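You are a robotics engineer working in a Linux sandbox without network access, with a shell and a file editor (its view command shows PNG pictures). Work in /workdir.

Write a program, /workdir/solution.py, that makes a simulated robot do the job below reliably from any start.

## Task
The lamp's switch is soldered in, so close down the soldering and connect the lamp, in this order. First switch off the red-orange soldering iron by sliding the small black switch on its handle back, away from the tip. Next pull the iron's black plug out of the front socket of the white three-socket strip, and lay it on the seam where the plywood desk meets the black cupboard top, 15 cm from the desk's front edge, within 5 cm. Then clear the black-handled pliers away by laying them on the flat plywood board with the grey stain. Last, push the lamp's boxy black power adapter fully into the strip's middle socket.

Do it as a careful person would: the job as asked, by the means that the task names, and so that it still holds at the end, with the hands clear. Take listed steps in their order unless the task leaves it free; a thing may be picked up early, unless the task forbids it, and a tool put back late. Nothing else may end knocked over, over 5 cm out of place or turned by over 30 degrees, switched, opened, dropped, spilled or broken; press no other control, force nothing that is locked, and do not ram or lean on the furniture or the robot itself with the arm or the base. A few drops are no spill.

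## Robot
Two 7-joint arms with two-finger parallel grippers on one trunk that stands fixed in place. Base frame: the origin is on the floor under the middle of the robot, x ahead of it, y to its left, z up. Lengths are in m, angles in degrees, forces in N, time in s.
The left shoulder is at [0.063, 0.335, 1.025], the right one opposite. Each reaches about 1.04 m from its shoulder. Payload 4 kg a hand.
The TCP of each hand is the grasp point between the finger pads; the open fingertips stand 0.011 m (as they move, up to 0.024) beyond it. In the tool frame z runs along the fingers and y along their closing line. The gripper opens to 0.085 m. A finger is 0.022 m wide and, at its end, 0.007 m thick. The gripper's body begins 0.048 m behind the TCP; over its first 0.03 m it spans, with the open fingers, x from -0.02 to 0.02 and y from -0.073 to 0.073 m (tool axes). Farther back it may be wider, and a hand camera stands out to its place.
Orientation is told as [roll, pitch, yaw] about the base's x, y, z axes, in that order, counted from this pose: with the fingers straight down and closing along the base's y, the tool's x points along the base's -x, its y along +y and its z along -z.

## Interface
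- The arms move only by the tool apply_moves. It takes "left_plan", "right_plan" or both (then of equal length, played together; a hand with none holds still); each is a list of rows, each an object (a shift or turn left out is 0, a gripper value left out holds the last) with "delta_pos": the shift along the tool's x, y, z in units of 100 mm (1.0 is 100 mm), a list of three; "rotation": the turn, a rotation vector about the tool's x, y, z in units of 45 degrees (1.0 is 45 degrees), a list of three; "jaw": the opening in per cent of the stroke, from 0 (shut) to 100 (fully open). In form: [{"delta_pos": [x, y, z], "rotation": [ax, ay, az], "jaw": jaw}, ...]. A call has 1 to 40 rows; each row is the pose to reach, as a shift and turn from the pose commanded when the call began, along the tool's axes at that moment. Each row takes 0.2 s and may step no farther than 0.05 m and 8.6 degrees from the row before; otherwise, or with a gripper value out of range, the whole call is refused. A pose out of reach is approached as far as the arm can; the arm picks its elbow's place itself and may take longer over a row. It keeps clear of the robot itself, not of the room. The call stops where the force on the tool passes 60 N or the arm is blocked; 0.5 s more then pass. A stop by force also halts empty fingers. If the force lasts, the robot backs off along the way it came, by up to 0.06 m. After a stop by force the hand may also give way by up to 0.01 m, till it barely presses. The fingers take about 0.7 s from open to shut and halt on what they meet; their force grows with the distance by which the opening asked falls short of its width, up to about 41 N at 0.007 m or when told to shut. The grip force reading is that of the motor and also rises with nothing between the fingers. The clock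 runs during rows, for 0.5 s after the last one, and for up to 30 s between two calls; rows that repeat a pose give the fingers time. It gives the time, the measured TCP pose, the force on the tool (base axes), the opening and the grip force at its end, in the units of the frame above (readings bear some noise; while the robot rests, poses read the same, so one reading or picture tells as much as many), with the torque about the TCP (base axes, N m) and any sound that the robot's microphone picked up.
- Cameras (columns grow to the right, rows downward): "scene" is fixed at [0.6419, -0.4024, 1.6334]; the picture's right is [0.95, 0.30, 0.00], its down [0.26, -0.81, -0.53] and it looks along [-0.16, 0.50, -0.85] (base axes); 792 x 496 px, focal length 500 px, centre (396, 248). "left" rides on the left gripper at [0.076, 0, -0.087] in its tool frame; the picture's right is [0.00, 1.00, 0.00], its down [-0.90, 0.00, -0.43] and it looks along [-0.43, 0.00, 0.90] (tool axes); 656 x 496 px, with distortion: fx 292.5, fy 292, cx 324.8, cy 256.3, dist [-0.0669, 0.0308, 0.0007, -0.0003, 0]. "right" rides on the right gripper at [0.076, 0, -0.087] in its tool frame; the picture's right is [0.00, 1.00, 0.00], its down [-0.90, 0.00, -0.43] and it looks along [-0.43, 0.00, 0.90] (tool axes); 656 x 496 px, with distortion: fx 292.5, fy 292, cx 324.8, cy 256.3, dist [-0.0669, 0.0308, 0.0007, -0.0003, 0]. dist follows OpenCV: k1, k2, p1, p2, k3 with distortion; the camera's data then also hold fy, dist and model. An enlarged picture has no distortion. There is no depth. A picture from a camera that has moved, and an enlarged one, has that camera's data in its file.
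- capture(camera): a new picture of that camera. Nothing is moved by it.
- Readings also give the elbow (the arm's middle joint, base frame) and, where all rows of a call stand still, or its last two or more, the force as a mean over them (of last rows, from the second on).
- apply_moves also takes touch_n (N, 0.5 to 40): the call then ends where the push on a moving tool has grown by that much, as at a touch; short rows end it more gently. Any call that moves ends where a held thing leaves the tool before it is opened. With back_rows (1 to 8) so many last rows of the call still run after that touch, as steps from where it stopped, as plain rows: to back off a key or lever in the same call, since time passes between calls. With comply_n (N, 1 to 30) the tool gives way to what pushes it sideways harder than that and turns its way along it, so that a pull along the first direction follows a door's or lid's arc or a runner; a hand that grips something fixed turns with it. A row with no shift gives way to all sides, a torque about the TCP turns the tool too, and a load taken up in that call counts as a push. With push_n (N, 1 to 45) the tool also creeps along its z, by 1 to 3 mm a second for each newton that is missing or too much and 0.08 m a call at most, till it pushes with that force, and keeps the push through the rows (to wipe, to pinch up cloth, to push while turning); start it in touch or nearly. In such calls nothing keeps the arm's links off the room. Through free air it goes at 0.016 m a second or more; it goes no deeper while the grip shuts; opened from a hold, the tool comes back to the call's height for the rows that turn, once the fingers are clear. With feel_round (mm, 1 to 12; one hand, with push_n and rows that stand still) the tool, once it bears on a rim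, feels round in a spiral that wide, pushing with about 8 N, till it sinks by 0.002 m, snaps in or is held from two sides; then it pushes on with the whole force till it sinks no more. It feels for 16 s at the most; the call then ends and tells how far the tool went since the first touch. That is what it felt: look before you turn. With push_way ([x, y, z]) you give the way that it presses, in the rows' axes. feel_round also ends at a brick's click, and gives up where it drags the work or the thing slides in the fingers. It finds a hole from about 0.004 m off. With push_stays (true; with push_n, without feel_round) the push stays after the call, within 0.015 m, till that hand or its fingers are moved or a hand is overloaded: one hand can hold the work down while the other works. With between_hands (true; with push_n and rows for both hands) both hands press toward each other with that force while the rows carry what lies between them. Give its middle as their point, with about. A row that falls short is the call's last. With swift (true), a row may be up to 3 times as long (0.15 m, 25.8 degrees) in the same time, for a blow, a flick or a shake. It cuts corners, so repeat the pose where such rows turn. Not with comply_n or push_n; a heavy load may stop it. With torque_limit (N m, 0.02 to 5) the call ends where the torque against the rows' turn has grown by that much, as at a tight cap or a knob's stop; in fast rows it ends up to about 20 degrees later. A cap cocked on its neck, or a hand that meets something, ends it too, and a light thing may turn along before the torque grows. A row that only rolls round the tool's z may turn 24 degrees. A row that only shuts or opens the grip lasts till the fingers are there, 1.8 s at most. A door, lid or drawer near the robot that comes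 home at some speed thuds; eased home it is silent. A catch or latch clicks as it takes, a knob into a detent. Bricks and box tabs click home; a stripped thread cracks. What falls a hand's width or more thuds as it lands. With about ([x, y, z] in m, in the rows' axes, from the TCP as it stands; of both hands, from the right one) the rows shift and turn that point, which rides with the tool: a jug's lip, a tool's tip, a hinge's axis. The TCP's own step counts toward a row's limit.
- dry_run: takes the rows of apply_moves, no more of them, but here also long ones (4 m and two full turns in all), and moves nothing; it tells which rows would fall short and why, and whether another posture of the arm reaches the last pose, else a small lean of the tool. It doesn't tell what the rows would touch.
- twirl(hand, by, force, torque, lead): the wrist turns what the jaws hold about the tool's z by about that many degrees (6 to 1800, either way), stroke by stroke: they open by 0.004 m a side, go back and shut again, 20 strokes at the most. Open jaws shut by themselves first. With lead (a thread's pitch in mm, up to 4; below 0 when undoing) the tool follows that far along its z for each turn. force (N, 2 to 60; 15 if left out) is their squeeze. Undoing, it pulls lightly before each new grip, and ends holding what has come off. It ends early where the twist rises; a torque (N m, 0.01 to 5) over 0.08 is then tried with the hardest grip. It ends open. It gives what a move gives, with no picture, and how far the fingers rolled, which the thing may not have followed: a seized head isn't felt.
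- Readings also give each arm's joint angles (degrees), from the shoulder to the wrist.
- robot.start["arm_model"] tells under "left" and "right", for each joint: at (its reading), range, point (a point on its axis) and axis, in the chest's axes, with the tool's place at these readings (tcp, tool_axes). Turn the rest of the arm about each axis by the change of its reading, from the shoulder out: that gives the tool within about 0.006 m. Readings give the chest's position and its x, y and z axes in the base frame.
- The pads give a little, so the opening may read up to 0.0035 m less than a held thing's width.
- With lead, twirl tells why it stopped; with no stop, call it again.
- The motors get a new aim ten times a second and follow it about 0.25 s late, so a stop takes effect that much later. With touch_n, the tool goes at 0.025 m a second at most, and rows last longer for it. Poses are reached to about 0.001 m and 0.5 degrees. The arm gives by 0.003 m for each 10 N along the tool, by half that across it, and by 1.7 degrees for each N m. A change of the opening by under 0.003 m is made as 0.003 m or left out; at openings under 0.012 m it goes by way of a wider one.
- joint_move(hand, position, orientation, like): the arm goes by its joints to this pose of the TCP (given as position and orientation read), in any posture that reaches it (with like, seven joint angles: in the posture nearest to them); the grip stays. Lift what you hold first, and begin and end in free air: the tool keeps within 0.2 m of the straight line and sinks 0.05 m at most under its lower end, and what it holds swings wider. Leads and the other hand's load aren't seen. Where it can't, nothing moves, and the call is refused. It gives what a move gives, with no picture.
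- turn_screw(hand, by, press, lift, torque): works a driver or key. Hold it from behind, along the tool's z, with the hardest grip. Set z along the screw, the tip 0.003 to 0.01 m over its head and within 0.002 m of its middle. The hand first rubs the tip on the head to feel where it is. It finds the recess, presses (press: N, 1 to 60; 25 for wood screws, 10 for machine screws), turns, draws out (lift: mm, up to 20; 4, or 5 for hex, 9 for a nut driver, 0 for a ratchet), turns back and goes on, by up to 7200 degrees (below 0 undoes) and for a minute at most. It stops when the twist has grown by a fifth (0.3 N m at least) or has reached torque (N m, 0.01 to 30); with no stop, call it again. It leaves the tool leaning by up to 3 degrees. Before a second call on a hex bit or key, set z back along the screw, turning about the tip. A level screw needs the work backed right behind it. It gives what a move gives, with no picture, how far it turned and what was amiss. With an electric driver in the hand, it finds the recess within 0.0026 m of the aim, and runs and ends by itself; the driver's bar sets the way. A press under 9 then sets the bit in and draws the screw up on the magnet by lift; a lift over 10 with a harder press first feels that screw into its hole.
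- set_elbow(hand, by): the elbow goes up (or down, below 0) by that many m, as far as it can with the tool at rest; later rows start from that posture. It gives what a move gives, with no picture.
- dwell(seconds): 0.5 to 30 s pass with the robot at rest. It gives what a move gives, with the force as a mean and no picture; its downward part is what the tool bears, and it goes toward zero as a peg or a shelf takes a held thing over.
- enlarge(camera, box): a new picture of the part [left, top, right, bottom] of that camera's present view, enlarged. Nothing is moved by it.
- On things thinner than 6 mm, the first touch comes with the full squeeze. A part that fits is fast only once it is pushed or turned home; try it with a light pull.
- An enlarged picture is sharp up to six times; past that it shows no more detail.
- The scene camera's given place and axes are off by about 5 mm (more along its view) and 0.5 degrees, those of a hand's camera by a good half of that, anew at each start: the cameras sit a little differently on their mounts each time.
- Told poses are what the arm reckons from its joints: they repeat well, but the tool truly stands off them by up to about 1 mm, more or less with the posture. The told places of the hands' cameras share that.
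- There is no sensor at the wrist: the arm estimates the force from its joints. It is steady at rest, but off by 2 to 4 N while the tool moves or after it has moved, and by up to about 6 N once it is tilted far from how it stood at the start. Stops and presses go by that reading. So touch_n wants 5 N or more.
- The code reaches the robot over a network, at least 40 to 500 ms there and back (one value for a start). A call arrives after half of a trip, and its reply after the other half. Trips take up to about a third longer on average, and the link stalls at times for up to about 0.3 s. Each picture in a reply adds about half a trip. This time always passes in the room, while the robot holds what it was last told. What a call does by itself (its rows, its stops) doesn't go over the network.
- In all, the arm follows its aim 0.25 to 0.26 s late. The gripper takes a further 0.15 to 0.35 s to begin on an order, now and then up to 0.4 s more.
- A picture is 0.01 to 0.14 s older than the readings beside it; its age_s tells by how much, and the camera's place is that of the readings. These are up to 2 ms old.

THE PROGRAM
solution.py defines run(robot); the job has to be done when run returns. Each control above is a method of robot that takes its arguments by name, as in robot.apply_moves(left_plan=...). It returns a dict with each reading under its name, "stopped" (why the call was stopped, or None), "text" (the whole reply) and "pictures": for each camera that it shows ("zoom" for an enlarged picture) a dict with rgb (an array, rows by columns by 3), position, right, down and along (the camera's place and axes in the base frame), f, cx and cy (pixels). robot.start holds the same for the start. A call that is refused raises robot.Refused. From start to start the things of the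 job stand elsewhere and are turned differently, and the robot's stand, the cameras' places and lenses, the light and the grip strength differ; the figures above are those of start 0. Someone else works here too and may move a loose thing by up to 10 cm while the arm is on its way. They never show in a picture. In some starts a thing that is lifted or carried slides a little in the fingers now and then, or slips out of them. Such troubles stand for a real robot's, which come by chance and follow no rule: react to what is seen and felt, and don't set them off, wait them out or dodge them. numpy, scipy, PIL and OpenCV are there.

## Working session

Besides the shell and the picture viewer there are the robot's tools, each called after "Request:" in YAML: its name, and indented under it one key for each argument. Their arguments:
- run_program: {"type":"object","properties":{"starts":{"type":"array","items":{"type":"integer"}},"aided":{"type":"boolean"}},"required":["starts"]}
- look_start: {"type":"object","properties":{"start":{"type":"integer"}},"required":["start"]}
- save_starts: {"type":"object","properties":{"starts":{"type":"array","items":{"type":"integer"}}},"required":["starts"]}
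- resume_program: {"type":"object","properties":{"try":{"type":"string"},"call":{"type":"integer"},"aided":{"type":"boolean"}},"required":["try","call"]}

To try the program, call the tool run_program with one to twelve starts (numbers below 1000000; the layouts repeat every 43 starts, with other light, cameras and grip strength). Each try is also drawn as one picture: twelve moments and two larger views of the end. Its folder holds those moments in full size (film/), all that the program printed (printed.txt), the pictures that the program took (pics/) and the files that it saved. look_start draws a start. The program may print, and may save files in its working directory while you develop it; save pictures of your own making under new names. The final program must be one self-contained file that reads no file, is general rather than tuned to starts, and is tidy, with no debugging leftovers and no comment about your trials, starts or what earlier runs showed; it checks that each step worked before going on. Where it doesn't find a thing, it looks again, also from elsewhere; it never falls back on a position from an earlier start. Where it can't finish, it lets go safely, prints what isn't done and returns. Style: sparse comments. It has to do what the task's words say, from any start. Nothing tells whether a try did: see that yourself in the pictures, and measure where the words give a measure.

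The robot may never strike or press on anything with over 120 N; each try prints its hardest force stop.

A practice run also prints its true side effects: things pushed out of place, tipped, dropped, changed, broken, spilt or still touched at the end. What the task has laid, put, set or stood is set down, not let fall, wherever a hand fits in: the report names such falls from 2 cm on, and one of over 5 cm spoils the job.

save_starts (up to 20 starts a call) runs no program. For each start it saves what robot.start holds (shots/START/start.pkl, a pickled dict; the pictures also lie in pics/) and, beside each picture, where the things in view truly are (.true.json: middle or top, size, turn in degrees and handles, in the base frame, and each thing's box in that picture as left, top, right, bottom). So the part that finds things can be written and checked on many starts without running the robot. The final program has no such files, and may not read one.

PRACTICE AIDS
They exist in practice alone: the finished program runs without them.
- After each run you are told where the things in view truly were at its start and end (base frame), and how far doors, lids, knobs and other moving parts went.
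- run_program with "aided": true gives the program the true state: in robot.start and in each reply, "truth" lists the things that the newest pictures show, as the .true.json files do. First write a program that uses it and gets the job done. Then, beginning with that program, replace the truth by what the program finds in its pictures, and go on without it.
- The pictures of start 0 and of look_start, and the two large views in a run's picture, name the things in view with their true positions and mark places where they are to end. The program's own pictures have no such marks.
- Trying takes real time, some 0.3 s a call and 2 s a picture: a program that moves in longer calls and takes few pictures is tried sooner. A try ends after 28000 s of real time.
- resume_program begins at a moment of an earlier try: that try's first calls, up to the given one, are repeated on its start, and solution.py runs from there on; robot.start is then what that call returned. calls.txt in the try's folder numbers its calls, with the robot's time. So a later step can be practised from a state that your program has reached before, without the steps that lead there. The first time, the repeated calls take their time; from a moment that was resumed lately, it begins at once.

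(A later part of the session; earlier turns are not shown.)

```bash
cd /workdir && ls && wc -l src/*.py dev/*.py && cat src/a_core.py
```

```text
dev
pics
runs
shots
solution.py
src
start0
  224 src/a_core.py
  211 src/b_find.py
  158 src/c_arm.py
  227 src/d_job.py
   67 dev/base.py
   30 dev/ex1.py
   53 dev/ex2.py
   31 dev/ex3.py
   32 dev/ex4.py
   20 dev/ex5.py
   27 dev/ex6.py
   31 dev/ex7.py
   11 dev/geo.py
    9 dev/grid.py
   22 dev/lib.py
   10 dev/mont.py
   21 dev/rec.py
   35 dev/sv1.py
    9 dev/sv2.py
   36 dev/t1.py
   11 dev/tab.py
   14 dev/v1.py
 1289 total
"""Switch off and unplug the soldering iron, clear the pliers away, plug in the lamp."""
from types import SimpleNamespace

import cv2
import numpy as np
from scipy import ndimage, optimize
from scipy.spatial.transform import Rotation

UP = np.array([0.0, 0.0, 1.0])
TOOL_AT_ZERO = np.diag([-1.0, 1.0, -1.0])
CAMERA_PLACE = np.array([0.076, 0.0, -0.087])
CAMERA_AXES = np.array([[0.0, -0.9028, -0.4301], [1.0, 0.0, 0.0], [0.0, -0.4301, 0.9028]])
FINGER_SLOPE = 0.115  # image slope (down over along) from which the fingers hide the view
STROKE = 0.085
ARM_SPAN, WRIST_TO_TCP = 0.72, 0.31
TUCKED = np.array([1.0, 0.0, 2.0, 0.0, -0.7, 0.0, 0.7])  # joint degrees for each degree of an elbow's swing
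REACHED_AREA = ([0.25, -0.7], [1.1, 0.7])

SLIDER_HEIGHT = 0.036
SLIDER_OFF = 0.028  # from the black collar to the middle of a slider that has gone back
STRIP_HEIGHT, SOCKET_PITCH = 0.030, 0.090
BOARD_SIZE = (0.22, 0.15, 0.018)
SEAM_DISTANCE = 0.15
ADAPTER_SIZE = np.array([0.040, 0.062, 0.030])  # along the row of pins, across it, along the pins
ADAPTER_ROUNDING = 0.004
PIN_SPACING, PIN_LENGTH = 0.019, 0.018
SOCKET_MARKS = np.array([[PIN_SPACING / 2, 0, 0], [-PIN_SPACING / 2, 0, 0], [0, 0.031, 0], [0, -0.031, 0]])
PLUG_HEIGHT = 0.024


class Failed(Exception):
    """The job can't go on."""


class Missed(Exception):
    """This attempt at a step went wrong; another may work."""


# ---------------------------------------------------------------- geometry

def unit(v):
    return np.asarray(v, float) / np.linalg.norm(v)


def level(angle):
    return np.array([np.cos(np.radians(angle)), np.sin(np.radians(angle)), 0.0])


def bearing(v):
    return float(np.degrees(np.arctan2(v[1], v[0])))


def wrap(angle, period=360.0):
    return (angle + period / 2) % period - period / 2


def at_height(p, z):
    return np.array([p[0], p[1], z])


def flat_distance(a, b):
    return float(np.hypot(a[0] - b[0], a[1] - b[1]))


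def turn(rotvec):
    return Rotation.from_rotvec(rotvec, degrees=True).as_matrix()


def turn_between(a, b):
    return Rotation.from_matrix(a.T @ b).as_rotvec(degrees=True)


def climb(score, start, steps):
    """The nearest maximum of a score, and its value."""
    simplex = np.r_[[np.zeros(len(steps))], np.eye(len(steps))]
    best = optimize.minimize(lambda p: -score(start + p * steps), simplex[0], method="Nelder-Mead",
                             options={"initial_simplex": simplex, "xatol": 0.03, "fatol": 1e-3})
    return start + best.x * steps, -best.fun


def tool_axes(heading, lean=0.0):
    """Camera on the side `heading`; the fingers lean toward that side (below 0: away from it)."""
    s, c = np.sin(np.radians(lean)), np.cos(np.radians(lean))
    x, z = level(heading) * c + UP * s, level(heading) * s - UP * c
    return np.column_stack([x, np.cross(z, x), z])


def tip_length(opening):
    return float(np.interp(opening, [0, 0.03, 0.045, 0.061, STROKE], [0.024, 0.0236, 0.0218, 0.0186, 0.011]))


def lowest_corner(axes, opening):
    """From the TCP to the middle of the fingertips' lowest edge."""
    side = 0.0 if abs(axes[2, 0]) < 0.02 else -np.sign(axes[2, 0])
    return axes @ [0.011 * side, 0.0, tip_length(opening)]


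def viewpoint(target, distance, axes):
    """TCP place that puts the target in the middle of the picture's unhidden part."""
    ray = axes @ CAMERA_AXES @ unit([0.0, -0.31, 1.0])
    return target - distance * ray - axes @ CAMERA_PLACE


# ---------------------------------------------------------------- pictures

class View:
    """A picture with its camera; `mount` corrects the told place of a hand camera."""

    def __init__(self, picture, mount=None):
        self.rgb = np.ascontiguousarray(picture["rgb"])
        self.grey = cv2.cvtColor(self.rgb, cv2.COLOR_RGB2GRAY).astype(np.float32)
        told = np.column_stack([picture[k] for k in ("right", "down", "along")])
        self.axes = self.told_axes = Rotation.from_matrix(told).as_matrix()
        self.place = self.told_place = np.array(picture["position"], float)
        self.on_hand = mount is not None
        if self.on_hand:
            self.place = self.place + self.axes @ mount[:3]
            self.axes = self.axes @ turn(mount[3:])
        self.focal = np.array([picture["f"], picture.get("fy", picture["f"])], float)
        self.centre = np.array([picture["cx"], picture["cy"]], float)
        self.dist = np.array(picture.get("dist", np.zeros(5)), float)

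    def slopes(self, points):
        local = (np.asarray(points, float) - self.place) @ self.axes
        return local[..., :2] / np.maximum(local[..., 2:], 1e-4)

    def project(self, points):
        x, y = np.moveaxis(np.clip(self.slopes(points), -1.6, 1.6), -1, 0)
        k1, k2, p1, p2, k3 = self.dist
        r = x * x + y * y
        gain = 1 + r * (k1 + r * (k2 + r * k3))
        bent = [x * gain + 2 * p1 * x * y + p2 * (r + 2 * x * x), y * gain + 2 * p2 * x * y + p1 * (r + 2 * y * y)]
        return np.stack(bent, -1) * self.focal + self.centre - 0.5

    def sample(self, image, pixels):
        pixels = pixels.astype(np.float32)
        return cv2.remap(image, pixels[..., 0], pixels[..., 1], cv2.INTER_LINEAR, borderMode=cv2.BORDER_REPLICATE)

    def inside(self, pixels):
        return np.all((pixels >= 2) & (pixels <= np.array(self.grey.shape[::-1]) - 3), -1)

    def plan(self, z, finest):
        """All that the view shows of the plane at height z within the arms' reach."""
        height, width = self.grey.shape
        slopes = (np.array([[0, 0], [width, 0], [0, height], [width, height]]) - self.centre) / self.focal
        if self.on_hand:
            slopes[:, 1] = np.minimum(slopes[:, 1], FINGER_SLOPE)
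        rays = np.c_[slopes, np.ones(4)] @ self.axes.T
        corners = self.place + rays * (self.place[2] - z) / np.maximum(-rays[:, 2:], 0.05)
        low, high = np.clip([corners.min(0)[:2], corners.max(0)[:2]], *REACHED_AREA)
        size = np.maximum(high - low, 0.05)
        return Plan(self, at_height((low + high) / 2, z), size, max(finest, np.sqrt(size.prod()) / 600))

    def shift_to_height(self, point, z):
        """The point on the same line of sight at another height."""
        ray = point - self.place
        return self.place + ray * (z - self.place[2]) / ray[2]


class Plan:
    """A view redrawn from above on a level plane; columns run along `angle`, rows to the left of it."""

    def __init__(self, view, middle, size, step, angle=0.0):
        self.view, self.step = view, step
        self.basis = np.array([level(angle), level(angle + 90)])
        count = np.round(np.broadcast_to(size, 2) / step).astype(int)
        self.corner = np.asarray(middle, float) - (count - 1) / 2 * step @ self.basis
        self.points = self.world(np.stack(np.meshgrid(*map(np.arange, count)), -1))
        pixels = view.project(self.points)
        self.seen = view.inside(pixels)
        if view.on_hand:
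            self.seen &= view.slopes(self.points)[..., 1] < FINGER_SLOPE
        shrink = step * view.focal[0] / np.linalg.norm(middle - view.place)
        source = view.rgb.astype(np.float32)
        if shrink > 1.3:
            source = cv2.GaussianBlur(source, (0, 0), 0.4 * shrink)
        self.rgb = view.sample(source, pixels)
        self.grey = self.rgb.mean(2)
        red, green, blue = np.moveaxis(self.rgb + 8, -1, 0)
        self.red, self.warm = (red - green) / (red + green), (red - blue) / (red + blue)

    def world(self, pixels):
        return self.corner + np.asarray(pixels, float) * self.step @ self.basis

    def pixel(self, points):
        return (np.asarray(points, float) - self.corner) @ self.basis.T / self.step

    def at(self, image, points):
        columns, rows = np.moveaxis(self.pixel(points), -1, 0)
        return ndimage.map_coordinates(image, [rows, columns], order=1, output=float)

    def blur(self, image, sigma):
        return cv2.GaussianBlur(image.astype(np.float32), (0, 0), sigma / self.step)

    def morph(self, image, operation, width):
        n = int(width / self.step) // 2 * 2 + 1
        kernel = cv2.getStructuringElement(cv2.MORPH_ELLIPSE, (n, n))
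        if image.dtype == bool:
            return cv2.morphologyEx(image.astype(np.uint8), operation, kernel) > 0
        return cv2.morphologyEx(image, operation, kernel)

    def blobs(self, mask, least_area):
        """Connected parts of a mask, each with its smallest enclosing rectangle."""
        count, labels, stats, middles = cv2.connectedComponentsWithStats(mask.astype(np.uint8))
        found = []
        for i in range(1, count):
            area = stats[i, cv2.CC_STAT_AREA] * self.step ** 2
            if area < least_area:
                continue
            part = labels == i
            corners = self.world(cv2.boxPoints(cv2.minAreaRect(cv2.findNonZero(part.astype(np.uint8)))))
            short, long = sorted([corners[1] - corners[0], corners[2] - corners[1]], key=np.linalg.norm)
            found.append(SimpleNamespace(
                mask=part, area=area, centroid=self.world(middles[i]), middle=corners.mean(0), angle=bearing(long),
                length=np.linalg.norm(long) + self.step, width=np.linalg.norm(short) + self.step))
        return found

    def boxes(self, masks, length, width, slack):
        """The blobs in these masks that are full rectangles of about this size, the best first."""
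        def misfit(b):
            return max(abs(b.length - length), abs(b.width - width)) / slack + 3 * (1 - b.area / b.length / b.width)

        blobs = [b for mask in masks for b in self.blobs(ndimage.binary_fill_holes(mask), 0.6 * length * width)]
        return sorted((b for b in blobs if misfit(b) < 1.5), key=misfit)
```

```bash
cd /workdir && cat src/b_find.py
```

```text
# ---------------------------------------------------------------- finding things

def desk_height(first, second):
    """The level plane on which two views from different places agree best."""
    middle = (first.place + second.place) / 2

    def agreement(z):
        plans = [Plan(view, at_height(middle, z) + [0.04, 0, 0], (0.3, 0.6), 0.002) for view in (first, second)]
        a, b = (np.log(plan.grey + 10) - plan.blur(np.log(plan.grey + 10), 0.006) for plan in plans)
        ab, aa, bb = (plans[0].blur(product, 0.01) for product in (a * b, a * a + 2e-4, b * b + 2e-4))
        return np.sum((np.maximum(ab, 0) ** 2 / (aa * bb))[plans[0].seen & plans[1].seen])

    rough = max(np.arange(0.55, 0.95, 0.006), key=agreement)
    return float(max(rough + np.arange(-0.005, 0.0055, 0.001), key=agreement))


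def find_iron(view, desk):
    plan = view.plan(desk + 0.018, 0.0005)
    handles = [b for b in plan.blobs(plan.morph((plan.red > 0.27) & plan.seen, cv2.MORPH_CLOSE, 0.012), 0.002)
               if 0.09 < b.length < 0.155 and 0.024 < b.width < 0.044]
    if not handles:
        return None
    handle = max(handles, key=lambda b: b.area)
    rows, columns = np.nonzero(handle.mask)
    angle = np.degrees(np.angle(np.sum((columns - columns.mean() + 1j * (rows - rows.mean())) ** 2))) / 2
    top = Plan(view, at_height(handle.middle, desk + SLIDER_HEIGHT - 0.002), (0.17, 0.06), 0.0004, angle)
    red = top.blur(top.red, 0.0005) > 0.62 * np.percentile(top.red, 90)
    inner = top.morph(ndimage.binary_fill_holes(top.morph(red, cv2.MORPH_CLOSE, 0.013)), cv2.MORPH_ERODE, 0.002)
    for spot in top.blobs(top.morph(inner & ~red, cv2.MORPH_OPEN, 0.005), 4e-5):
        offset = (spot.middle - handle.middle) @ level(angle)
        if abs(offset) > 0.01 and spot.length < 0.017:
            back = -np.sign(offset) * level(angle)
            ahead = np.arange(0.012, 0.045, 0.0002)
            lines = spot.middle - ahead[:, None, None] * back + np.outer([-0.004, 0.004], level(angle + 90))
            neck = top.at(top.rgb[..., 0], lines).mean(1)
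            collar = np.argmax(neck < 0.6 * neck[:25].mean())
            if 0.018 < ahead[collar] < 0.036:
                return SimpleNamespace(place=handle.middle, back=back, slider=spot.middle, set_back=ahead[collar])
    return None


def find_strip(view, desk):
    plan = view.plan(desk + STRIP_HEIGHT, 0.001)
    blue = plan.rgb[..., 2] * plan.seen
    masks = (plan.morph(plan.morph(blue > share * np.percentile(blue, 98), cv2.MORPH_OPEN, 0.011), cv2.MORPH_CLOSE, 0.03)
             for share in (0.45, 0.55, 0.65, 0.75))
    for b in plan.boxes(masks, 3 * SOCKET_PITCH, 0.095, 0.03):
        return SimpleNamespace(place=b.middle, along=level(wrap(b.angle, 180)))
    return None


def socket_marks(view, socket):
    """Where a free socket's two holes and two screws appear on the plane of its face."""
    plan = Plan(view, socket.place, (0.08, 0.12), 0.00025, bearing(socket.along))
    grey = plan.blur(plan.grey, 0.0003)
    dark = 1 - grey / np.maximum(plan.morph(grey, cv2.MORPH_CLOSE, 0.01), 1)
    marks, soft = SOCKET_MARKS[:, :2] @ plan.basis, plan.blur(dark, 0.0015)
    middles = plan.points[np.linalg.norm(plan.points - socket.place, axis=-1) < 0.022][::3]
    fits = np.min([plan.at(soft, middles + mark) for mark in marks], 0)
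    if fits.max() < 0.07:
        return None
    found = []
    for mark, share in zip(middles[fits.argmax()] + marks, (0.35, 0.35, 0.6, 0.6)):
        for _ in range(3):
            near = np.linalg.norm(plan.points - mark, axis=-1) < 0.004
            mark = plan.points[near & (dark > share * dark[near].max())].mean(0)
        found.append(mark)
    return np.array(found)


def fit_socket(sightings, socket):
    """The socket's pose and the camera's true seat on the hand that explain all sightings best."""
    def residuals(p):
        marks = socket.place + p[6:9] + SOCKET_MARKS @ turn(UP * p[9]).T
        terms = [p[:3] / 0.003, p[3:6] / 0.35, p[6:9] / 0.02]
        for view, seen in sightings:
            local = ((marks - view.told_place) @ view.told_axes - p[:3]) @ turn(p[3:6])
            miss = local[:, :2] - view.slopes(seen) * local[:, 2:]
            terms += [miss.mean(0) / 0.0005, (miss - miss.mean(0)).ravel() / 0.00015]
        return np.concatenate(terms)

    p = optimize.least_squares(residuals, np.r_[np.zeros(9), bearing(socket.along)], loss="soft_l1",
                               x_scale=[0.003] * 3 + [0.3] * 3 + [0.003] * 3 + [1]).x
    return SimpleNamespace(place=socket.place + p[6:9], along=level(p[9])), p[:6]


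def find_board(view, desk):
    plan = view.plan(desk + BOARD_SIZE[2], 0.001)
    wood = (plan.warm > 0.6 * np.percentile(plan.warm[plan.seen], 80)) & plan.seen
    light = plan.morph(plan.rgb[..., 0] * wood, cv2.MORPH_OPEN, 0.008)
    levels = np.percentile(light, 99) * np.arange(0.6, 0.96, 0.04)
    for b in plan.boxes((plan.morph(light > t, cv2.MORPH_OPEN, 0.02) for t in levels), *BOARD_SIZE[:2], 0.02):
        if np.percentile(plan.warm[b.mask], 4) < 0.9 * np.median(plan.warm[b.mask]):
            return SimpleNamespace(place=b.middle, angle=b.angle)
    return None


def pliers_half(side):
    """Points on one handle with its jaw, and points beside them; x runs from the pivot along the shut jaws."""
    spine = np.array([[-0.036, 0.0134], [-0.097, 0.0256], [-0.120, 0.021]])
    x = np.linspace(-0.123, -0.034, 14)
    handle = np.c_[x, np.interp(-x, -spine[:, 0], spine[:, 1])]
    on = np.r_[handle + [0, 0.003], handle - [0, 0.003], [[0, 0], [0, 0], [0.012, -0.003], [0.024, -0.003]]]
    off = np.r_[handle + [0, 0.016], handle[:10] - [0, 0.016], [[-0.133, 0.018]] * 3, [[0.03, -0.016], [0, 0.019]]]
    return [np.c_[points * [1, side], np.zeros(len(points))] for points in (on, off)]


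def find_pliers(view, desk):
    plan = view.plan(desk + 0.007, 0.0015)
    woody = plan.rgb[..., 0] - plan.rgb[..., 2]
    around = plan.morph(plan.blur(woody, 0.002), cv2.MORPH_CLOSE, 0.05)
    foreign = plan.blur(np.clip(1 - woody / np.maximum(around, 25), 0, 1) * plan.seen, 0.0015)
    halves = {side: pliers_half(side) for side in (1, -1)}

    def score(x, y, heading, spread):
        total = 0.0
        for side, (on, off) in halves.items():
            axes = turn(UP * (heading - side * spread / 2))
            total += np.diff([plan.at(foreign, [x, y, 0] + p @ axes.T).mean() for p in (off, on)])[0]
        return total / 2

    coarse, radius, maps = cv2.resize(foreign, None, fx=0.5, fy=0.5, interpolation=cv2.INTER_AREA), 48, {}
    for side, points in halves.items():
        kernels = np.zeros((72, 2 * radius + 1, 2 * radius + 1), np.float32)
        for k, kernel in enumerate(kernels):
            for sign, p in zip((1, -1), points):
                columns, rows, _ = np.round(p @ turn(UP * 5 * k).T / (2 * plan.step) + radius).astype(int).T
                np.add.at(kernel, (rows, columns), sign / len(p))
        maps[side] = np.array([cv2.filter2D(coarse, -1, k, borderType=cv2.BORDER_CONSTANT) for k in kernels])
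    pairs = [np.minimum(maps[1], np.roll(maps[-1], -gap, 0)) for gap in range(10)]
    gap = int(np.argmax([pair.max() for pair in pairs]))
    k, row, column = np.unravel_index(pairs[gap].argmax(), pairs[gap].shape)
    guess = np.r_[plan.world(2 * np.array([column, row]) + 0.5)[:2], 5 * k + 2.5 * gap, 5 * gap]
    best, value = climb(lambda p: score(*p), guess, [0.003, 0.003, 2, 3])
    if value < 0.58:
        return None
    pivot, heading, spread = at_height(best, desk), best[2], max(best[3], 0.0)
    return SimpleNamespace(place=pivot - 0.036 * level(heading), pivot=pivot, heading=heading, spread=spread, value=value)


def find_seam(view, desk):
    """The place on the seam at the asked distance from the desk's front edge."""
    plan = view.plan(desk, 0.002)
    wood = (plan.warm > 0.72 * np.percentile(plan.warm[plan.seen], 85)) & plan.seen
    black = (plan.grey < 0.5 * np.median(plan.grey[wood])) & ~wood & plan.seen
    areas = [plan.blobs(plan.morph(plan.morph(mask, cv2.MORPH_CLOSE, 0.014), cv2.MORPH_OPEN, 0.04), 0.015)
             for mask in (wood, black)]
    if not all(areas):
        return None
    wood, black = (max(blobs, key=lambda b: b.area).mask for blobs in areas)
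    gap = ndimage.distance_transform_edt(~black) * plan.step
    edge = wood & ~ndimage.binary_erosion(wood) & (gap < 0.12)
    if edge.sum() * plan.step < 0.15:
        return None
    border, point = plan.points[edge], np.median(plan.points[edge], 0)
    along = level(min(np.arange(-45, 45, 0.5), key=lambda a: np.minimum(abs((border - point) @ level(a + 90)), 0.005).sum()))
    across = np.cross(UP, along) * np.sign((plan.points[black].mean(0) - point) @ np.cross(UP, along))
    inside = plan.points[wood] - point
    corner = point + along * np.percentile(inside[inside @ across > -0.15] @ along, 0.5)
    if np.mean(abs((border - point) @ across) < 0.004) < 0.35 or not plan.at(plan.seen, [corner - 0.025 * along])[0]:
        return None
    return SimpleNamespace(place=corner + SEAM_DISTANCE * along + across * gap[edge].min() / 2, across=across)


def dark_boxes(plan, length, width, slack):
    """Matt black things, on wood or on the still darker cupboard top."""
    smooth = ndimage.median_filter(plan.grey, int(0.005 / plan.step) // 2 * 2 + 1)
    neutral = (plan.blur(plan.warm, 0.002) < 0.2) & plan.seen
    masks = (plan.morph(neutral & (smooth > t) & (smooth < 2 * t), cv2.MORPH_OPEN, 0.016)
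             for t in np.geomspace(16, 70, 12))
    return plan.boxes(masks, length, width, slack)


def pin_gleam(view, centre, axes):
    """How much brighter than its sides the upper pin of an adapter in this pose is."""
    blue = view.rgb[..., 2].astype(np.float32)
    across, along = np.meshgrid(np.arange(-12, 12.5, 0.5) / 1000, np.linspace(0.020, 0.030, 6))
    local = np.stack([np.full_like(across, PIN_SPACING / 2), across, along], -1)
    profile = np.log(view.sample(blue, view.project(centre + local @ axes.T)).mean(0) + 20)
    return profile[14:35].max() - max(np.median(profile[:12]), np.median(profile[-12:]))


def find_adapter(view, desk):
    plan = view.plan(desk + ADAPTER_SIZE[0] - 0.003, 0.0006)
    for b in dark_boxes(plan, ADAPTER_SIZE[1], ADAPTER_SIZE[2], 0.012):
        centre = at_height(b.middle, desk + ADAPTER_SIZE[0] / 2)
        axes = max((tool_axes(b.angle + side, 90) for side in (90, -90)), key=lambda a: pin_gleam(view, centre, a))
        if pin_gleam(view, centre, axes) > 0.3:
            return SimpleNamespace(place=centre, axes=axes)
    return None


def adapter_outline(centre, axes, eye):
    """Points on the adapter's outline as seen from `eye`, and the way outward at each."""
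    core, local_eye, points, outward = ADAPTER_SIZE / 2 - ADAPTER_ROUNDING, (eye - centre) @ axes, [], []
    for i, j, k in ((0, 1, 2), (1, 2, 0), (2, 0, 1)):
        for signs in ((1, 1), (1, -1), (-1, 1), (-1, -1)):
            edge = signs * core[[i, j]]
            sight = local_eye[[i, j]] - edge
            grazing = np.arccos(ADAPTER_ROUNDING / np.linalg.norm(sight))
            for angle in np.arctan2(sight[1], sight[0]) + np.array([grazing, -grazing]):
                normal = np.zeros(3)
                normal[[i, j]] = np.cos(angle), np.sin(angle)
                if np.all(normal[[i, j]] * signs >= 0):
                    line = np.zeros((12, 3))
                    line[:, [i, j]], line[:, k] = edge, np.linspace(-core[k], core[k], 12)
                    points.append(line + ADAPTER_ROUNDING * normal)
                    outward.append(np.tile(normal, (12, 1)))
    return centre + np.concatenate(points) @ axes.T, np.concatenate(outward) @ axes.T
```

```bash
cd /workdir && cat src/c_arm.py dev/rec.py
```

```text
# ---------------------------------------------------------------- arms

class Arm:
    """One arm and its camera. `place` and `axes` follow the pose that is commanded."""

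    def __init__(self, robot, name, readings):
        self.robot, self.name, self.readings = robot, name, readings
        self.side = 1 if name == "left" else -1
        self.tuck = 30 if name == "left" else 0  # the elbow on the wall's side is kept swung inward
        self.shoulder = np.array(readings["arm_model"][name]["point"][1]) + readings["chest position"]
        self.mount = np.zeros(6)
        self.load = 0.0
        self.place, self.axes = self.pose()

    def read(self, key):
        return np.array(self.readings[f"{self.name}_{key}"], float)

    def pose(self):
        angles = Rotation.from_euler("xyz", self.read("orientation"), degrees=True)
        return self.read("position"), angles.as_matrix() @ TOOL_AT_ZERO

    def width(self):
        return float(self.read("grip_width"))

    def call(self, control, **arguments):
        reply = getattr(self.robot, control)(**arguments)
        self.readings.update(reply)
        return reply

    def reaches(self, place, axes):
        return np.linalg.norm(place - WRIST_TO_TCP * axes[:, 2] - self.shoulder) < ARM_SPAN

    def is_at(self, place, axes, slack=1.0):
        now, now_axes = self.pose()
        return (np.linalg.norm(now - place) < 0.002 * slack
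                and np.linalg.norm(turn_between(now_axes, axes)) < 1.3 * slack)

    def play(self, place, axes=None, opening=None, speed=0.18, spin=38.0, rest=1, **options):
        """Commands a straight line to a pose; returns why it was stopped, or None."""
        axes = self.axes if axes is None else axes
        while True:
            shift, swing = self.axes.T @ (place - self.place), turn_between(self.axes, axes)
            needed = int(np.ceil(max(1, np.linalg.norm(shift) / speed / 0.2, np.linalg.norm(swing) / spin / 0.2)))
            count = min(needed, 40 - rest)
            shares = [i / needed for i in range(1, count + 1)] + [count / needed] * rest
            rows = [{"delta_pos": (shift * s / 0.1).tolist(), "rotation": (swing * s / 45).tolist()} for s in shares]
            if opening is not None:
                rows[0]["jaw"] = float(np.clip(100 * opening / STROKE, 0, 100))
            stopped = self.call("apply_moves", **{f"{self.name}_plan": rows}, **options)["stopped"]
            if stopped and "row's line" in stopped and np.linalg.norm(swing) < 0.1 and shift.any():
                way = unit(place - self.place)
                self.place = self.place + way * (way @ (self.pose()[0] - self.place))
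            elif stopped:
                self.place, self.axes = self.pose()
            else:
                self.place = self.place + self.axes @ shift * shares[-1]
                self.axes = self.axes @ turn(swing * shares[-1])
            if self.load and self.width() < self.load - 0.007:
                self.load = 0.0
                raise Missed("it slipped out of the fingers")
            if stopped or count == needed:
                return stopped

    def move(self, place, axes=None, opening=None, **pace):
        """A move through free air."""
        axes = self.axes if axes is None else axes
        for _ in range(2):
            stopped = self.play(place, axes, opening, **pace)
            if not stopped and self.is_at(place, axes):
                return
            self.place, self.axes = self.pose()
            if stopped and "left the tool" not in stopped:
                break
        if not self.is_at(place, axes, 2.5):
            raise Missed(f"the {self.name} hand didn't get to its place")

    def travel(self, place, axes, opening=None, **pace):
        """Like move, but turns the way round that the wrist allows."""
        middle = bearing(place - self.shoulder) + self.tuck
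        now, then = (wrap(bearing(a[:, 1]) + 90 - middle) for a in (self.axes, axes))
        if abs(then - now) > 140:
            self.play(at_height((self.place + place) / 2, max(self.place[2], place[2])),
                      tool_axes(middle + (now + then) / 2, 5), opening, rest=0)
        self.move(place, axes, opening, **pace)

    def trim(self, place):
        """Takes out what is left of the error after a move."""
        for _ in range(3):
            error = place - self.pose()[0]
            if np.linalg.norm(error) > 0.0005:
                self.play(self.place + error)

    def touch(self, place, force=6.0, speed=0.012):
        """Moves until the push has grown by `force`; tells whether it met something."""
        return self.play(place, speed=speed, rest=0, touch_n=force) is not None

    def grip(self, opening):
        self.load = 0.0
        for _ in range(3):
            if not self.play(self.place, opening=opening, rest=0):
                break
        return self.width()

    def close_on(self, least, most):
        width = self.grip(0.0)
        if not least < width < most:
            raise Missed("the grip missed")
        self.load = width

    def let_go(self, by=0.012):
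        self.grip(min(self.width() + by, STROKE))
        self.move(self.place - 0.025 * self.axes[:, 2] + 0.005 * UP, speed=0.06)
        self.move(self.place + 0.07 * UP)

    def make_ready(self, place, axes):
        """Goes by the joints into an elbow-up posture, without the upper arm leaning outward on the way."""
        swivel, lean = self.read("joint angles")[:2]
        if lean < 0 and swivel > 10:
            self.call("set_elbow", hand=self.name, by=0.2)
            self.place, self.axes = self.pose()
            self.play(at_height(self.shoulder + 0.34 * unit(self.place - self.shoulder), 1.1))
        facing = bearing(place - self.shoulder)
        like = np.array([-self.side * facing, 25, 0, 85, 0, 75, self.side * facing]) + self.tuck * TUCKED
        if lean < 0 and swivel <= 10 and self.tuck:
            like[:3] = like[0] - 180, -like[1], like[2] - 180
        angles = Rotation.from_matrix(axes @ TOOL_AT_ZERO).as_euler("xyz", degrees=True)
        self.call("joint_move", hand=self.name, position=place.tolist(), orientation=angles.tolist(), like=like.tolist())
        self.place, self.axes = self.pose()
        self.travel(place, axes, STROKE)

    def park(self):
        self.travel(np.array([0.44, 0.3 * self.side, 1.1]), tool_axes(0, 12), STROKE)

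    def look_at(self, target, distance=0.3, heading=0.0, tilt=0):
        """Points the camera at the target from straight above, or as steeply as the arm reaches."""
        for tilt in range(tilt, 61, 4):
            axes = turn(tilt * level(bearing(target - self.shoulder) - 90)) @ tool_axes(heading, 8)
            if self.reaches(viewpoint(target, distance, axes), axes):
                break
        self.travel(viewpoint(target, distance, axes), axes, STROKE)

    def picture(self):
        return View(self.call("capture", camera=self.name)["pictures"][self.name], self.mount)

    def zoom(self, target, radius):
        """An enlarged picture of everything within `radius` of the target."""
        place, axes = self.pose()
        local = (target - place - axes @ CAMERA_PLACE) @ axes @ CAMERA_AXES
        lens = self.readings["lenses"][self.name]
        half = max(lens["f"] * radius / local[2], 42) * np.array([1.32, 1.0])
        middle = lens["f"] * local[:2] / local[2] + [lens["cx"], lens["cy"]]
        size = np.array(lens["rgb"].shape[1::-1])
        half = np.minimum(half, size / 2)
        middle = np.clip(middle, half, size - half)
        box = [int(v) for v in np.r_[middle - half, middle + half]]
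        return View(self.call("enlarge", camera=self.name, box=box)["pictures"]["zoom"], self.mount)

# ---- dev: record every picture
import pickle, os
_N = [0]
_TAG = ['']
def _log(*a):
    with open('log.txt', 'a') as f: print(*a, file=f)
_old_call = Arm.call
def _call(self, control, **a):
    r = _old_call(self, control, **a)
    if control in ('capture', 'enlarge'):
        for k, p in r['pictures'].items():
            name = f"v{_N[0]:03d}_{_TAG[0]}_{self.name if a.get('camera') != 'scene' else 'scene'}{'z' if k == 'zoom' else ''}"
            state = {k: v for k, v in self.readings.items() if k not in ('pictures', 'lenses', 'arm_model', 'text')}
            pickle.dump(dict(pic=p, state=state, mount=self.mount, desk=globals().get('_DESK')), open(name + '.pkl', 'wb'))
            _N[0] += 1
    elif control != 'dry_run':
        R = self.readings; n = self.name
        _log('   ', control, n, R[n + '_position'], R[n + '_orientation'], 'F', R[n + '_force'], 'w', R[n + '_grip_width'], 'j', np.round(R[n + '_joint angles']).astype(int).tolist(), 'el', np.round(R[n + '_elbow'], 2).tolist(), (r['stopped'] or '')[:110])
    return r
Arm.call = _call
```

```bash
cd /workdir && cat src/d_job.py; cat dev/lib.py; cat dev/build.sh
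```

```text
# ---------------------------------------------------------------- the job

FINDERS = {"iron": (find_iron, 0.07), "strip": (find_strip, 0.15), "seam": (find_seam, 0.2),
           "pliers": (find_pliers, 0.11), "board": (find_board, 0.14), "adapter": (find_adapter, 0.055)}


class Job:
    def __init__(self, robot):
        readings = dict(robot.start, lenses=robot.start["pictures"])
        self.left, self.right = (Arm(robot, name, readings) for name in ("left", "right"))
        self.desk, self.socket, self.seen = None, None, {}

    def overview(self, arm, distances=(0.46, 0.66)):
        for x in distances:
            arm.travel(np.array([x, 0.2 * arm.side, 1.12]), tool_axes(0, 12), STROKE)
            yield arm.picture()

    def spot(self, name, view):
        found = FINDERS[name][0](view, self.desk)
        if found:
            self.seen[name] = found
        return found

    def search(self, name):
        """Looks over the whole desk with both hands' cameras, then with the scene camera."""
        arms = (self.right, self.left) if name in ("pliers", "board") else (self.left, self.right)
        for arm in arms:
            arm.park()
        for arm in arms:
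            found = any(self.spot(name, view) for view in self.overview(arm, (0.56, 0.68, 0.4)))
            arm.park()
            if found:
                return self.seen[name]
        if not self.spot(name, View(self.left.call("capture", camera="scene")["pictures"]["scene"])):
            raise Missed(f"the {name} can't be seen")
        return self.seen[name]

    def locate(self, arm, name):
        """A close look at a thing, following it if it is no longer where it was."""
        for _ in range(4):
            expected = (self.seen.pop(name, None) or self.search(name)).place
            arm.look_at(expected)
            found = self.spot(name, arm.zoom(expected, FINDERS[name][1]))
            if found and flat_distance(found.place, expected) < 0.015:
                return found
            self.seen.pop(name, None)
            self.spot(name, arm.picture())
        raise Missed(f"the {name} can't be made out")

    def survey(self):
        for arm in (self.right, self.left):
            arm.make_ready(np.array([0.5, 0.24 * arm.side, 1.12]), tool_axes(0, 12))
        views = {arm: list(self.overview(arm)) for arm in (self.right, self.left)}
        self.right.park()
        self.desk = np.mean([desk_height(*pair) for pair in views.values()])
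        for name in FINDERS:
            arm = self.right if name in ("pliers", "board") else self.left
            any(self.spot(name, view) for view in views[arm])
        self.measure_socket(self.seen.get("strip") or self.search("strip"))

    def measure_socket(self, socket):
        """Sights the middle socket from several sides, which also fixes the desk's height and the left camera."""
        sightings = []
        for distance, heading, tilt in ((0.26, 0, 0), (0.18, 40, 8), (0.2, 100, 12), (0.26, 160, 16), (0.16, 175, 36)):
            self.left.look_at(socket.place, distance, bearing(socket.along) + heading, tilt)
            view = self.left.zoom(socket.place, 0.055)
            marks = socket_marks(view, socket)
            if marks is not None:
                sightings.append((view, marks))
                socket, self.left.mount = fit_socket(sightings, socket)
        if len(sightings) < 3:
            raise Missed("the middle socket can't be made out")
        self.socket, self.desk = socket, socket.place[2] - STRIP_HEIGHT
        self.left.move(self.left.place + 0.1 * UP)

    # -- the iron's switch

    def switch_off(self):
        iron = self.locate(self.left, "iron")
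        if iron.set_back > SLIDER_OFF:
            return
        holder, pusher = (self.left, self.right) if iron.back[1] > 0 else (self.right, self.left)
        pusher.park()
        axes = tool_axes(bearing(iron.back), -35)
        place = at_height(iron.place + 0.04 * iron.back, self.desk + 0.028)
        holder.travel(place - 0.07 * axes[:, 2], axes, 0.055)
        if holder.touch(place, 8, 0.025):
            raise Missed("the hand met something above the iron")
        holder.close_on(0.022, 0.038)
        for force in (14, 26, 40, None):
            pusher.look_at(iron.slider, 0.24, wrap(bearing(iron.back) - 90, 180))
            iron = self.spot("iron", pusher.zoom(iron.slider + 0.03 * iron.back, 0.06))
            if not iron or iron.set_back > SLIDER_OFF or force is None:
                break
            self.push_slider(pusher, iron, force)
        pusher.park()
        holder.let_go(0.02)
        if self.locate(self.left, "iron").set_back < SLIDER_OFF:
            raise Missed("the iron's switch is still on")

    def push_slider(self, arm, iron, force):
        axes = tool_axes(wrap(bearing(iron.back) - 90, 180))
        over = iron.slider + UP * (tip_length(0) + 0.002)
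        arm.travel(over + 0.05 * UP, axes, 0.0)
        arm.move(over + 0.008 * UP)
        if arm.touch(over - 0.006 * UP, 5, 0.006):
            start = at_height(over - 0.02 * iron.back, arm.pose()[0][2] - 0.0025)
            arm.move(over + 0.008 * UP)
            arm.move(start + 0.008 * UP)
            if not arm.touch(start, 6):
                arm.trim(start)
                arm.touch(arm.place + (0.021 + force / 4000) * iron.back, force, 0.008)
                arm.move(arm.place - 0.008 * iron.back)
        arm.move(arm.place + 0.06 * UP)

    # -- the iron's plug

    def unplug(self):
        arm = self.left
        goal = self.seen.get("seam") or self.search("seam")
        front = self.socket.place - SOCKET_PITCH * self.socket.along
        arm.look_at(front)
        view = arm.zoom(front, 0.08)
        heading = bearing(self.socket.along) + 90
        place = front + UP * (PLUG_HEIGHT + 0.002)
        arm.travel(place + 0.06 * UP, tool_axes(heading), 0.06)
        if arm.touch(place, 8, 0.025):
            raise Missed("the hand met something above the plug")
        arm.close_on(0.03, 0.044)
        arm.move(place + 0.032 * UP, speed=0.015)
        arm.picture()
        axes = tool_axes(heading, -35)
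        spot = at_height(goal.place + 0.012 * level(heading), self.desk + 0.036)
        arm.move(at_height(spot, arm.place[2]), speed=0.08)
        arm.move(spot + 0.018 * UP, axes, speed=0.06)
        arm.picture()
        arm.touch(spot - 0.015 * UP, 5)
        arm.let_go()
        arm.look_at(goal.place)
        arm.zoom(goal.place, 0.08)

    # -- the pliers

    def clear_pliers(self):
        arm = self.right
        self.left.park()
        board = self.locate(arm, "board")
        pliers = self.locate(arm, "pliers")
        facing = bearing(board.place - arm.shoulder)
        slant = 11 + pliers.spread / 2
        side, laid = min(((side, board.angle + half) for side in (1, -1) for half in (0, 180)),
                         key=lambda c: abs(wrap(c[1] - c[0] * slant - facing)))
        half_axes = turn(UP * (pliers.heading - side * pliers.spread / 2))
        spot = pliers.pivot + half_axes @ [-0.066, side * 0.0194, 0]
        axes = tool_axes(pliers.heading - side * slant, 26)
        place = spot - lowest_corner(axes, 0.03) - 0.01 * level(pliers.heading - side * slant)
        arm.travel(place + 0.06 * UP, axes, 0.036)
        arm.picture()
        arm.touch(place + 0.008 * UP, 6, 0.025)
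        arm.touch(place - 0.008 * UP, 5, 0.008)
        arm.play(arm.pose()[0] + 0.001 * UP)
        arm.trim(arm.place)
        held = arm.pose()[0] - pliers.place
        arm.close_on(0.007, 0.024)
        arm.picture()
        arm.move(arm.place + 0.05 * UP, speed=0.06)
        arm.picture()
        swing = turn(UP * wrap(laid - pliers.heading))
        place = board.place + swing @ held
        arm.move(at_height(place, arm.place[2]), swing @ axes, speed=0.12)
        arm.picture()
        arm.touch(place - 0.006 * UP, 5)
        arm.let_go(0.016)
        arm.look_at(board.place)
        arm.zoom(board.place, 0.14)
        arm.park()

    # -- the lamp's adapter

    def plug_in(self):
        arm = self.left
        adapter = self.locate(arm, "adapter")
        axes = tool_axes(bearing(adapter.axes[:, 2]), 50)
        place = adapter.place - 0.026 * axes[:, 2]
        arm.travel(place - 0.03 * axes[:, 2] + 0.06 * UP, axes, 0.082)
        arm.picture()
        if arm.touch(place - 0.01 * axes[:, 2] + 0.015 * UP, 8, 0.025) or arm.touch(place, 8, 0.025):
            raise Missed("the hand met something above the adapter")
        arm.trim(place)
        arm.zoom(adapter.place, 0.04)
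        arm.close_on(0.056, 0.067)
        now, now_axes = arm.pose()
        centre, held_axes = (adapter.place - now) @ now_axes * [1, 0, 1], turn([0, 40, 0])
        arm.zoom(adapter.place, 0.04)
        arm.move(arm.place + 0.07 * UP, speed=0.06)
        arm.zoom(arm.place + arm.axes @ centre, 0.04)
        seated = tool_axes(bearing(self.socket.along) + 180)
        axes = seated @ held_axes.T
        place = self.socket.place + UP * (ADAPTER_SIZE[2] / 2 + PIN_LENGTH) - axes @ centre
        arm.move(at_height((arm.place + place) / 2, self.desk + 0.13), axes, speed=0.1, spin=30)
        arm.move(place + 0.03 * UP, speed=0.1)
        arm.move(place + 0.004 * UP, speed=0.05)
        arm.trim(place + 0.004 * UP)
        arm.zoom(arm.place + arm.axes @ centre, 0.04)
        arm.touch(arm.place - 0.012 * UP, 7, 0.006)
        arm.picture()
        if arm.pose()[0][2] > place[2] - 0.002:
            _log(arm.call("apply_moves", left_plan=[{}] * 3, push_n=12, feel_round=6, push_way=(-UP @ arm.axes).tolist())["text"])
            arm.place, arm.axes = arm.pose()
        arm.picture()
        _log(arm.call("apply_moves", left_plan=[{}] * 15, push_n=45, push_way=(-UP @ arm.axes).tolist())["text"])
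        arm.place, arm.axes = arm.pose()
        _log('depth', place[2] - arm.pose()[0][2])
        arm.picture()
        arm.let_go(0.02)
        arm.park()


def run(robot):
    job = Job(robot)
    for step in (job.survey, job.switch_off, job.unplug, job.clear_pliers, job.plug_in):
        _TAG[0] = step.__name__
        _log('==', step.__name__)
        step()
        _log('socket', job.socket, 'mount', job.left.mount, 'desk', job.desk)
import sys,pickle,glob,json,os
src=''.join(open(f).read() for f in sorted(glob.glob('/workdir/src/[ab]_*.py')))
exec(compile(src,'src','exec'),globals())
def lp(f): return pickle.load(open(f,'rb'))
def show(ims,n=2,out='/workdir/dev/m1.png',size=None):
    t=[]
    for im in ims:
        im=np.asarray(im)
        if im.dtype==bool: im=im*255
        im=np.clip(im,0,255).astype(np.uint8)
        if im.ndim==2: im=np.dstack([im]*3)
        if size: 
            sc=min(size[0]/im.shape[1],size[1]/im.shape[0]); im=cv2.resize(im,None,fx=sc,fy=sc,interpolation=cv2.INTER_AREA if sc<1 else cv2.INTER_LINEAR)
        t.append(im)
    H=max(i.shape[0] for i in t)+3; W=max(i.shape[1] for i in t)+3
    c=np.zeros((H*((len(t)+n-1)//n),W*n,3),np.uint8)
    for k,im in enumerate(t): c[k//n*H:k//n*H+im.shape[0],k%n*W:k%n*W+im.shape[1]]=im
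    cv2.imwrite(out,c[:,:,::-1])
def label(im,s):
    im=np.ascontiguousarray(np.clip(im,0,255).astype(np.uint8))
    if im.ndim==2: im=np.dstack([im]*3).copy()
    cv2.putText(im,str(s),(4,18),0,0.6,(255,0,255),2); return im
cd /workdir && cat src/a_core.py src/b_find.py src/c_arm.py dev/rec.py src/d_job.py $@ > solution.py && python3 -c "import ast;ast.parse(open('solution.py').read())"
```

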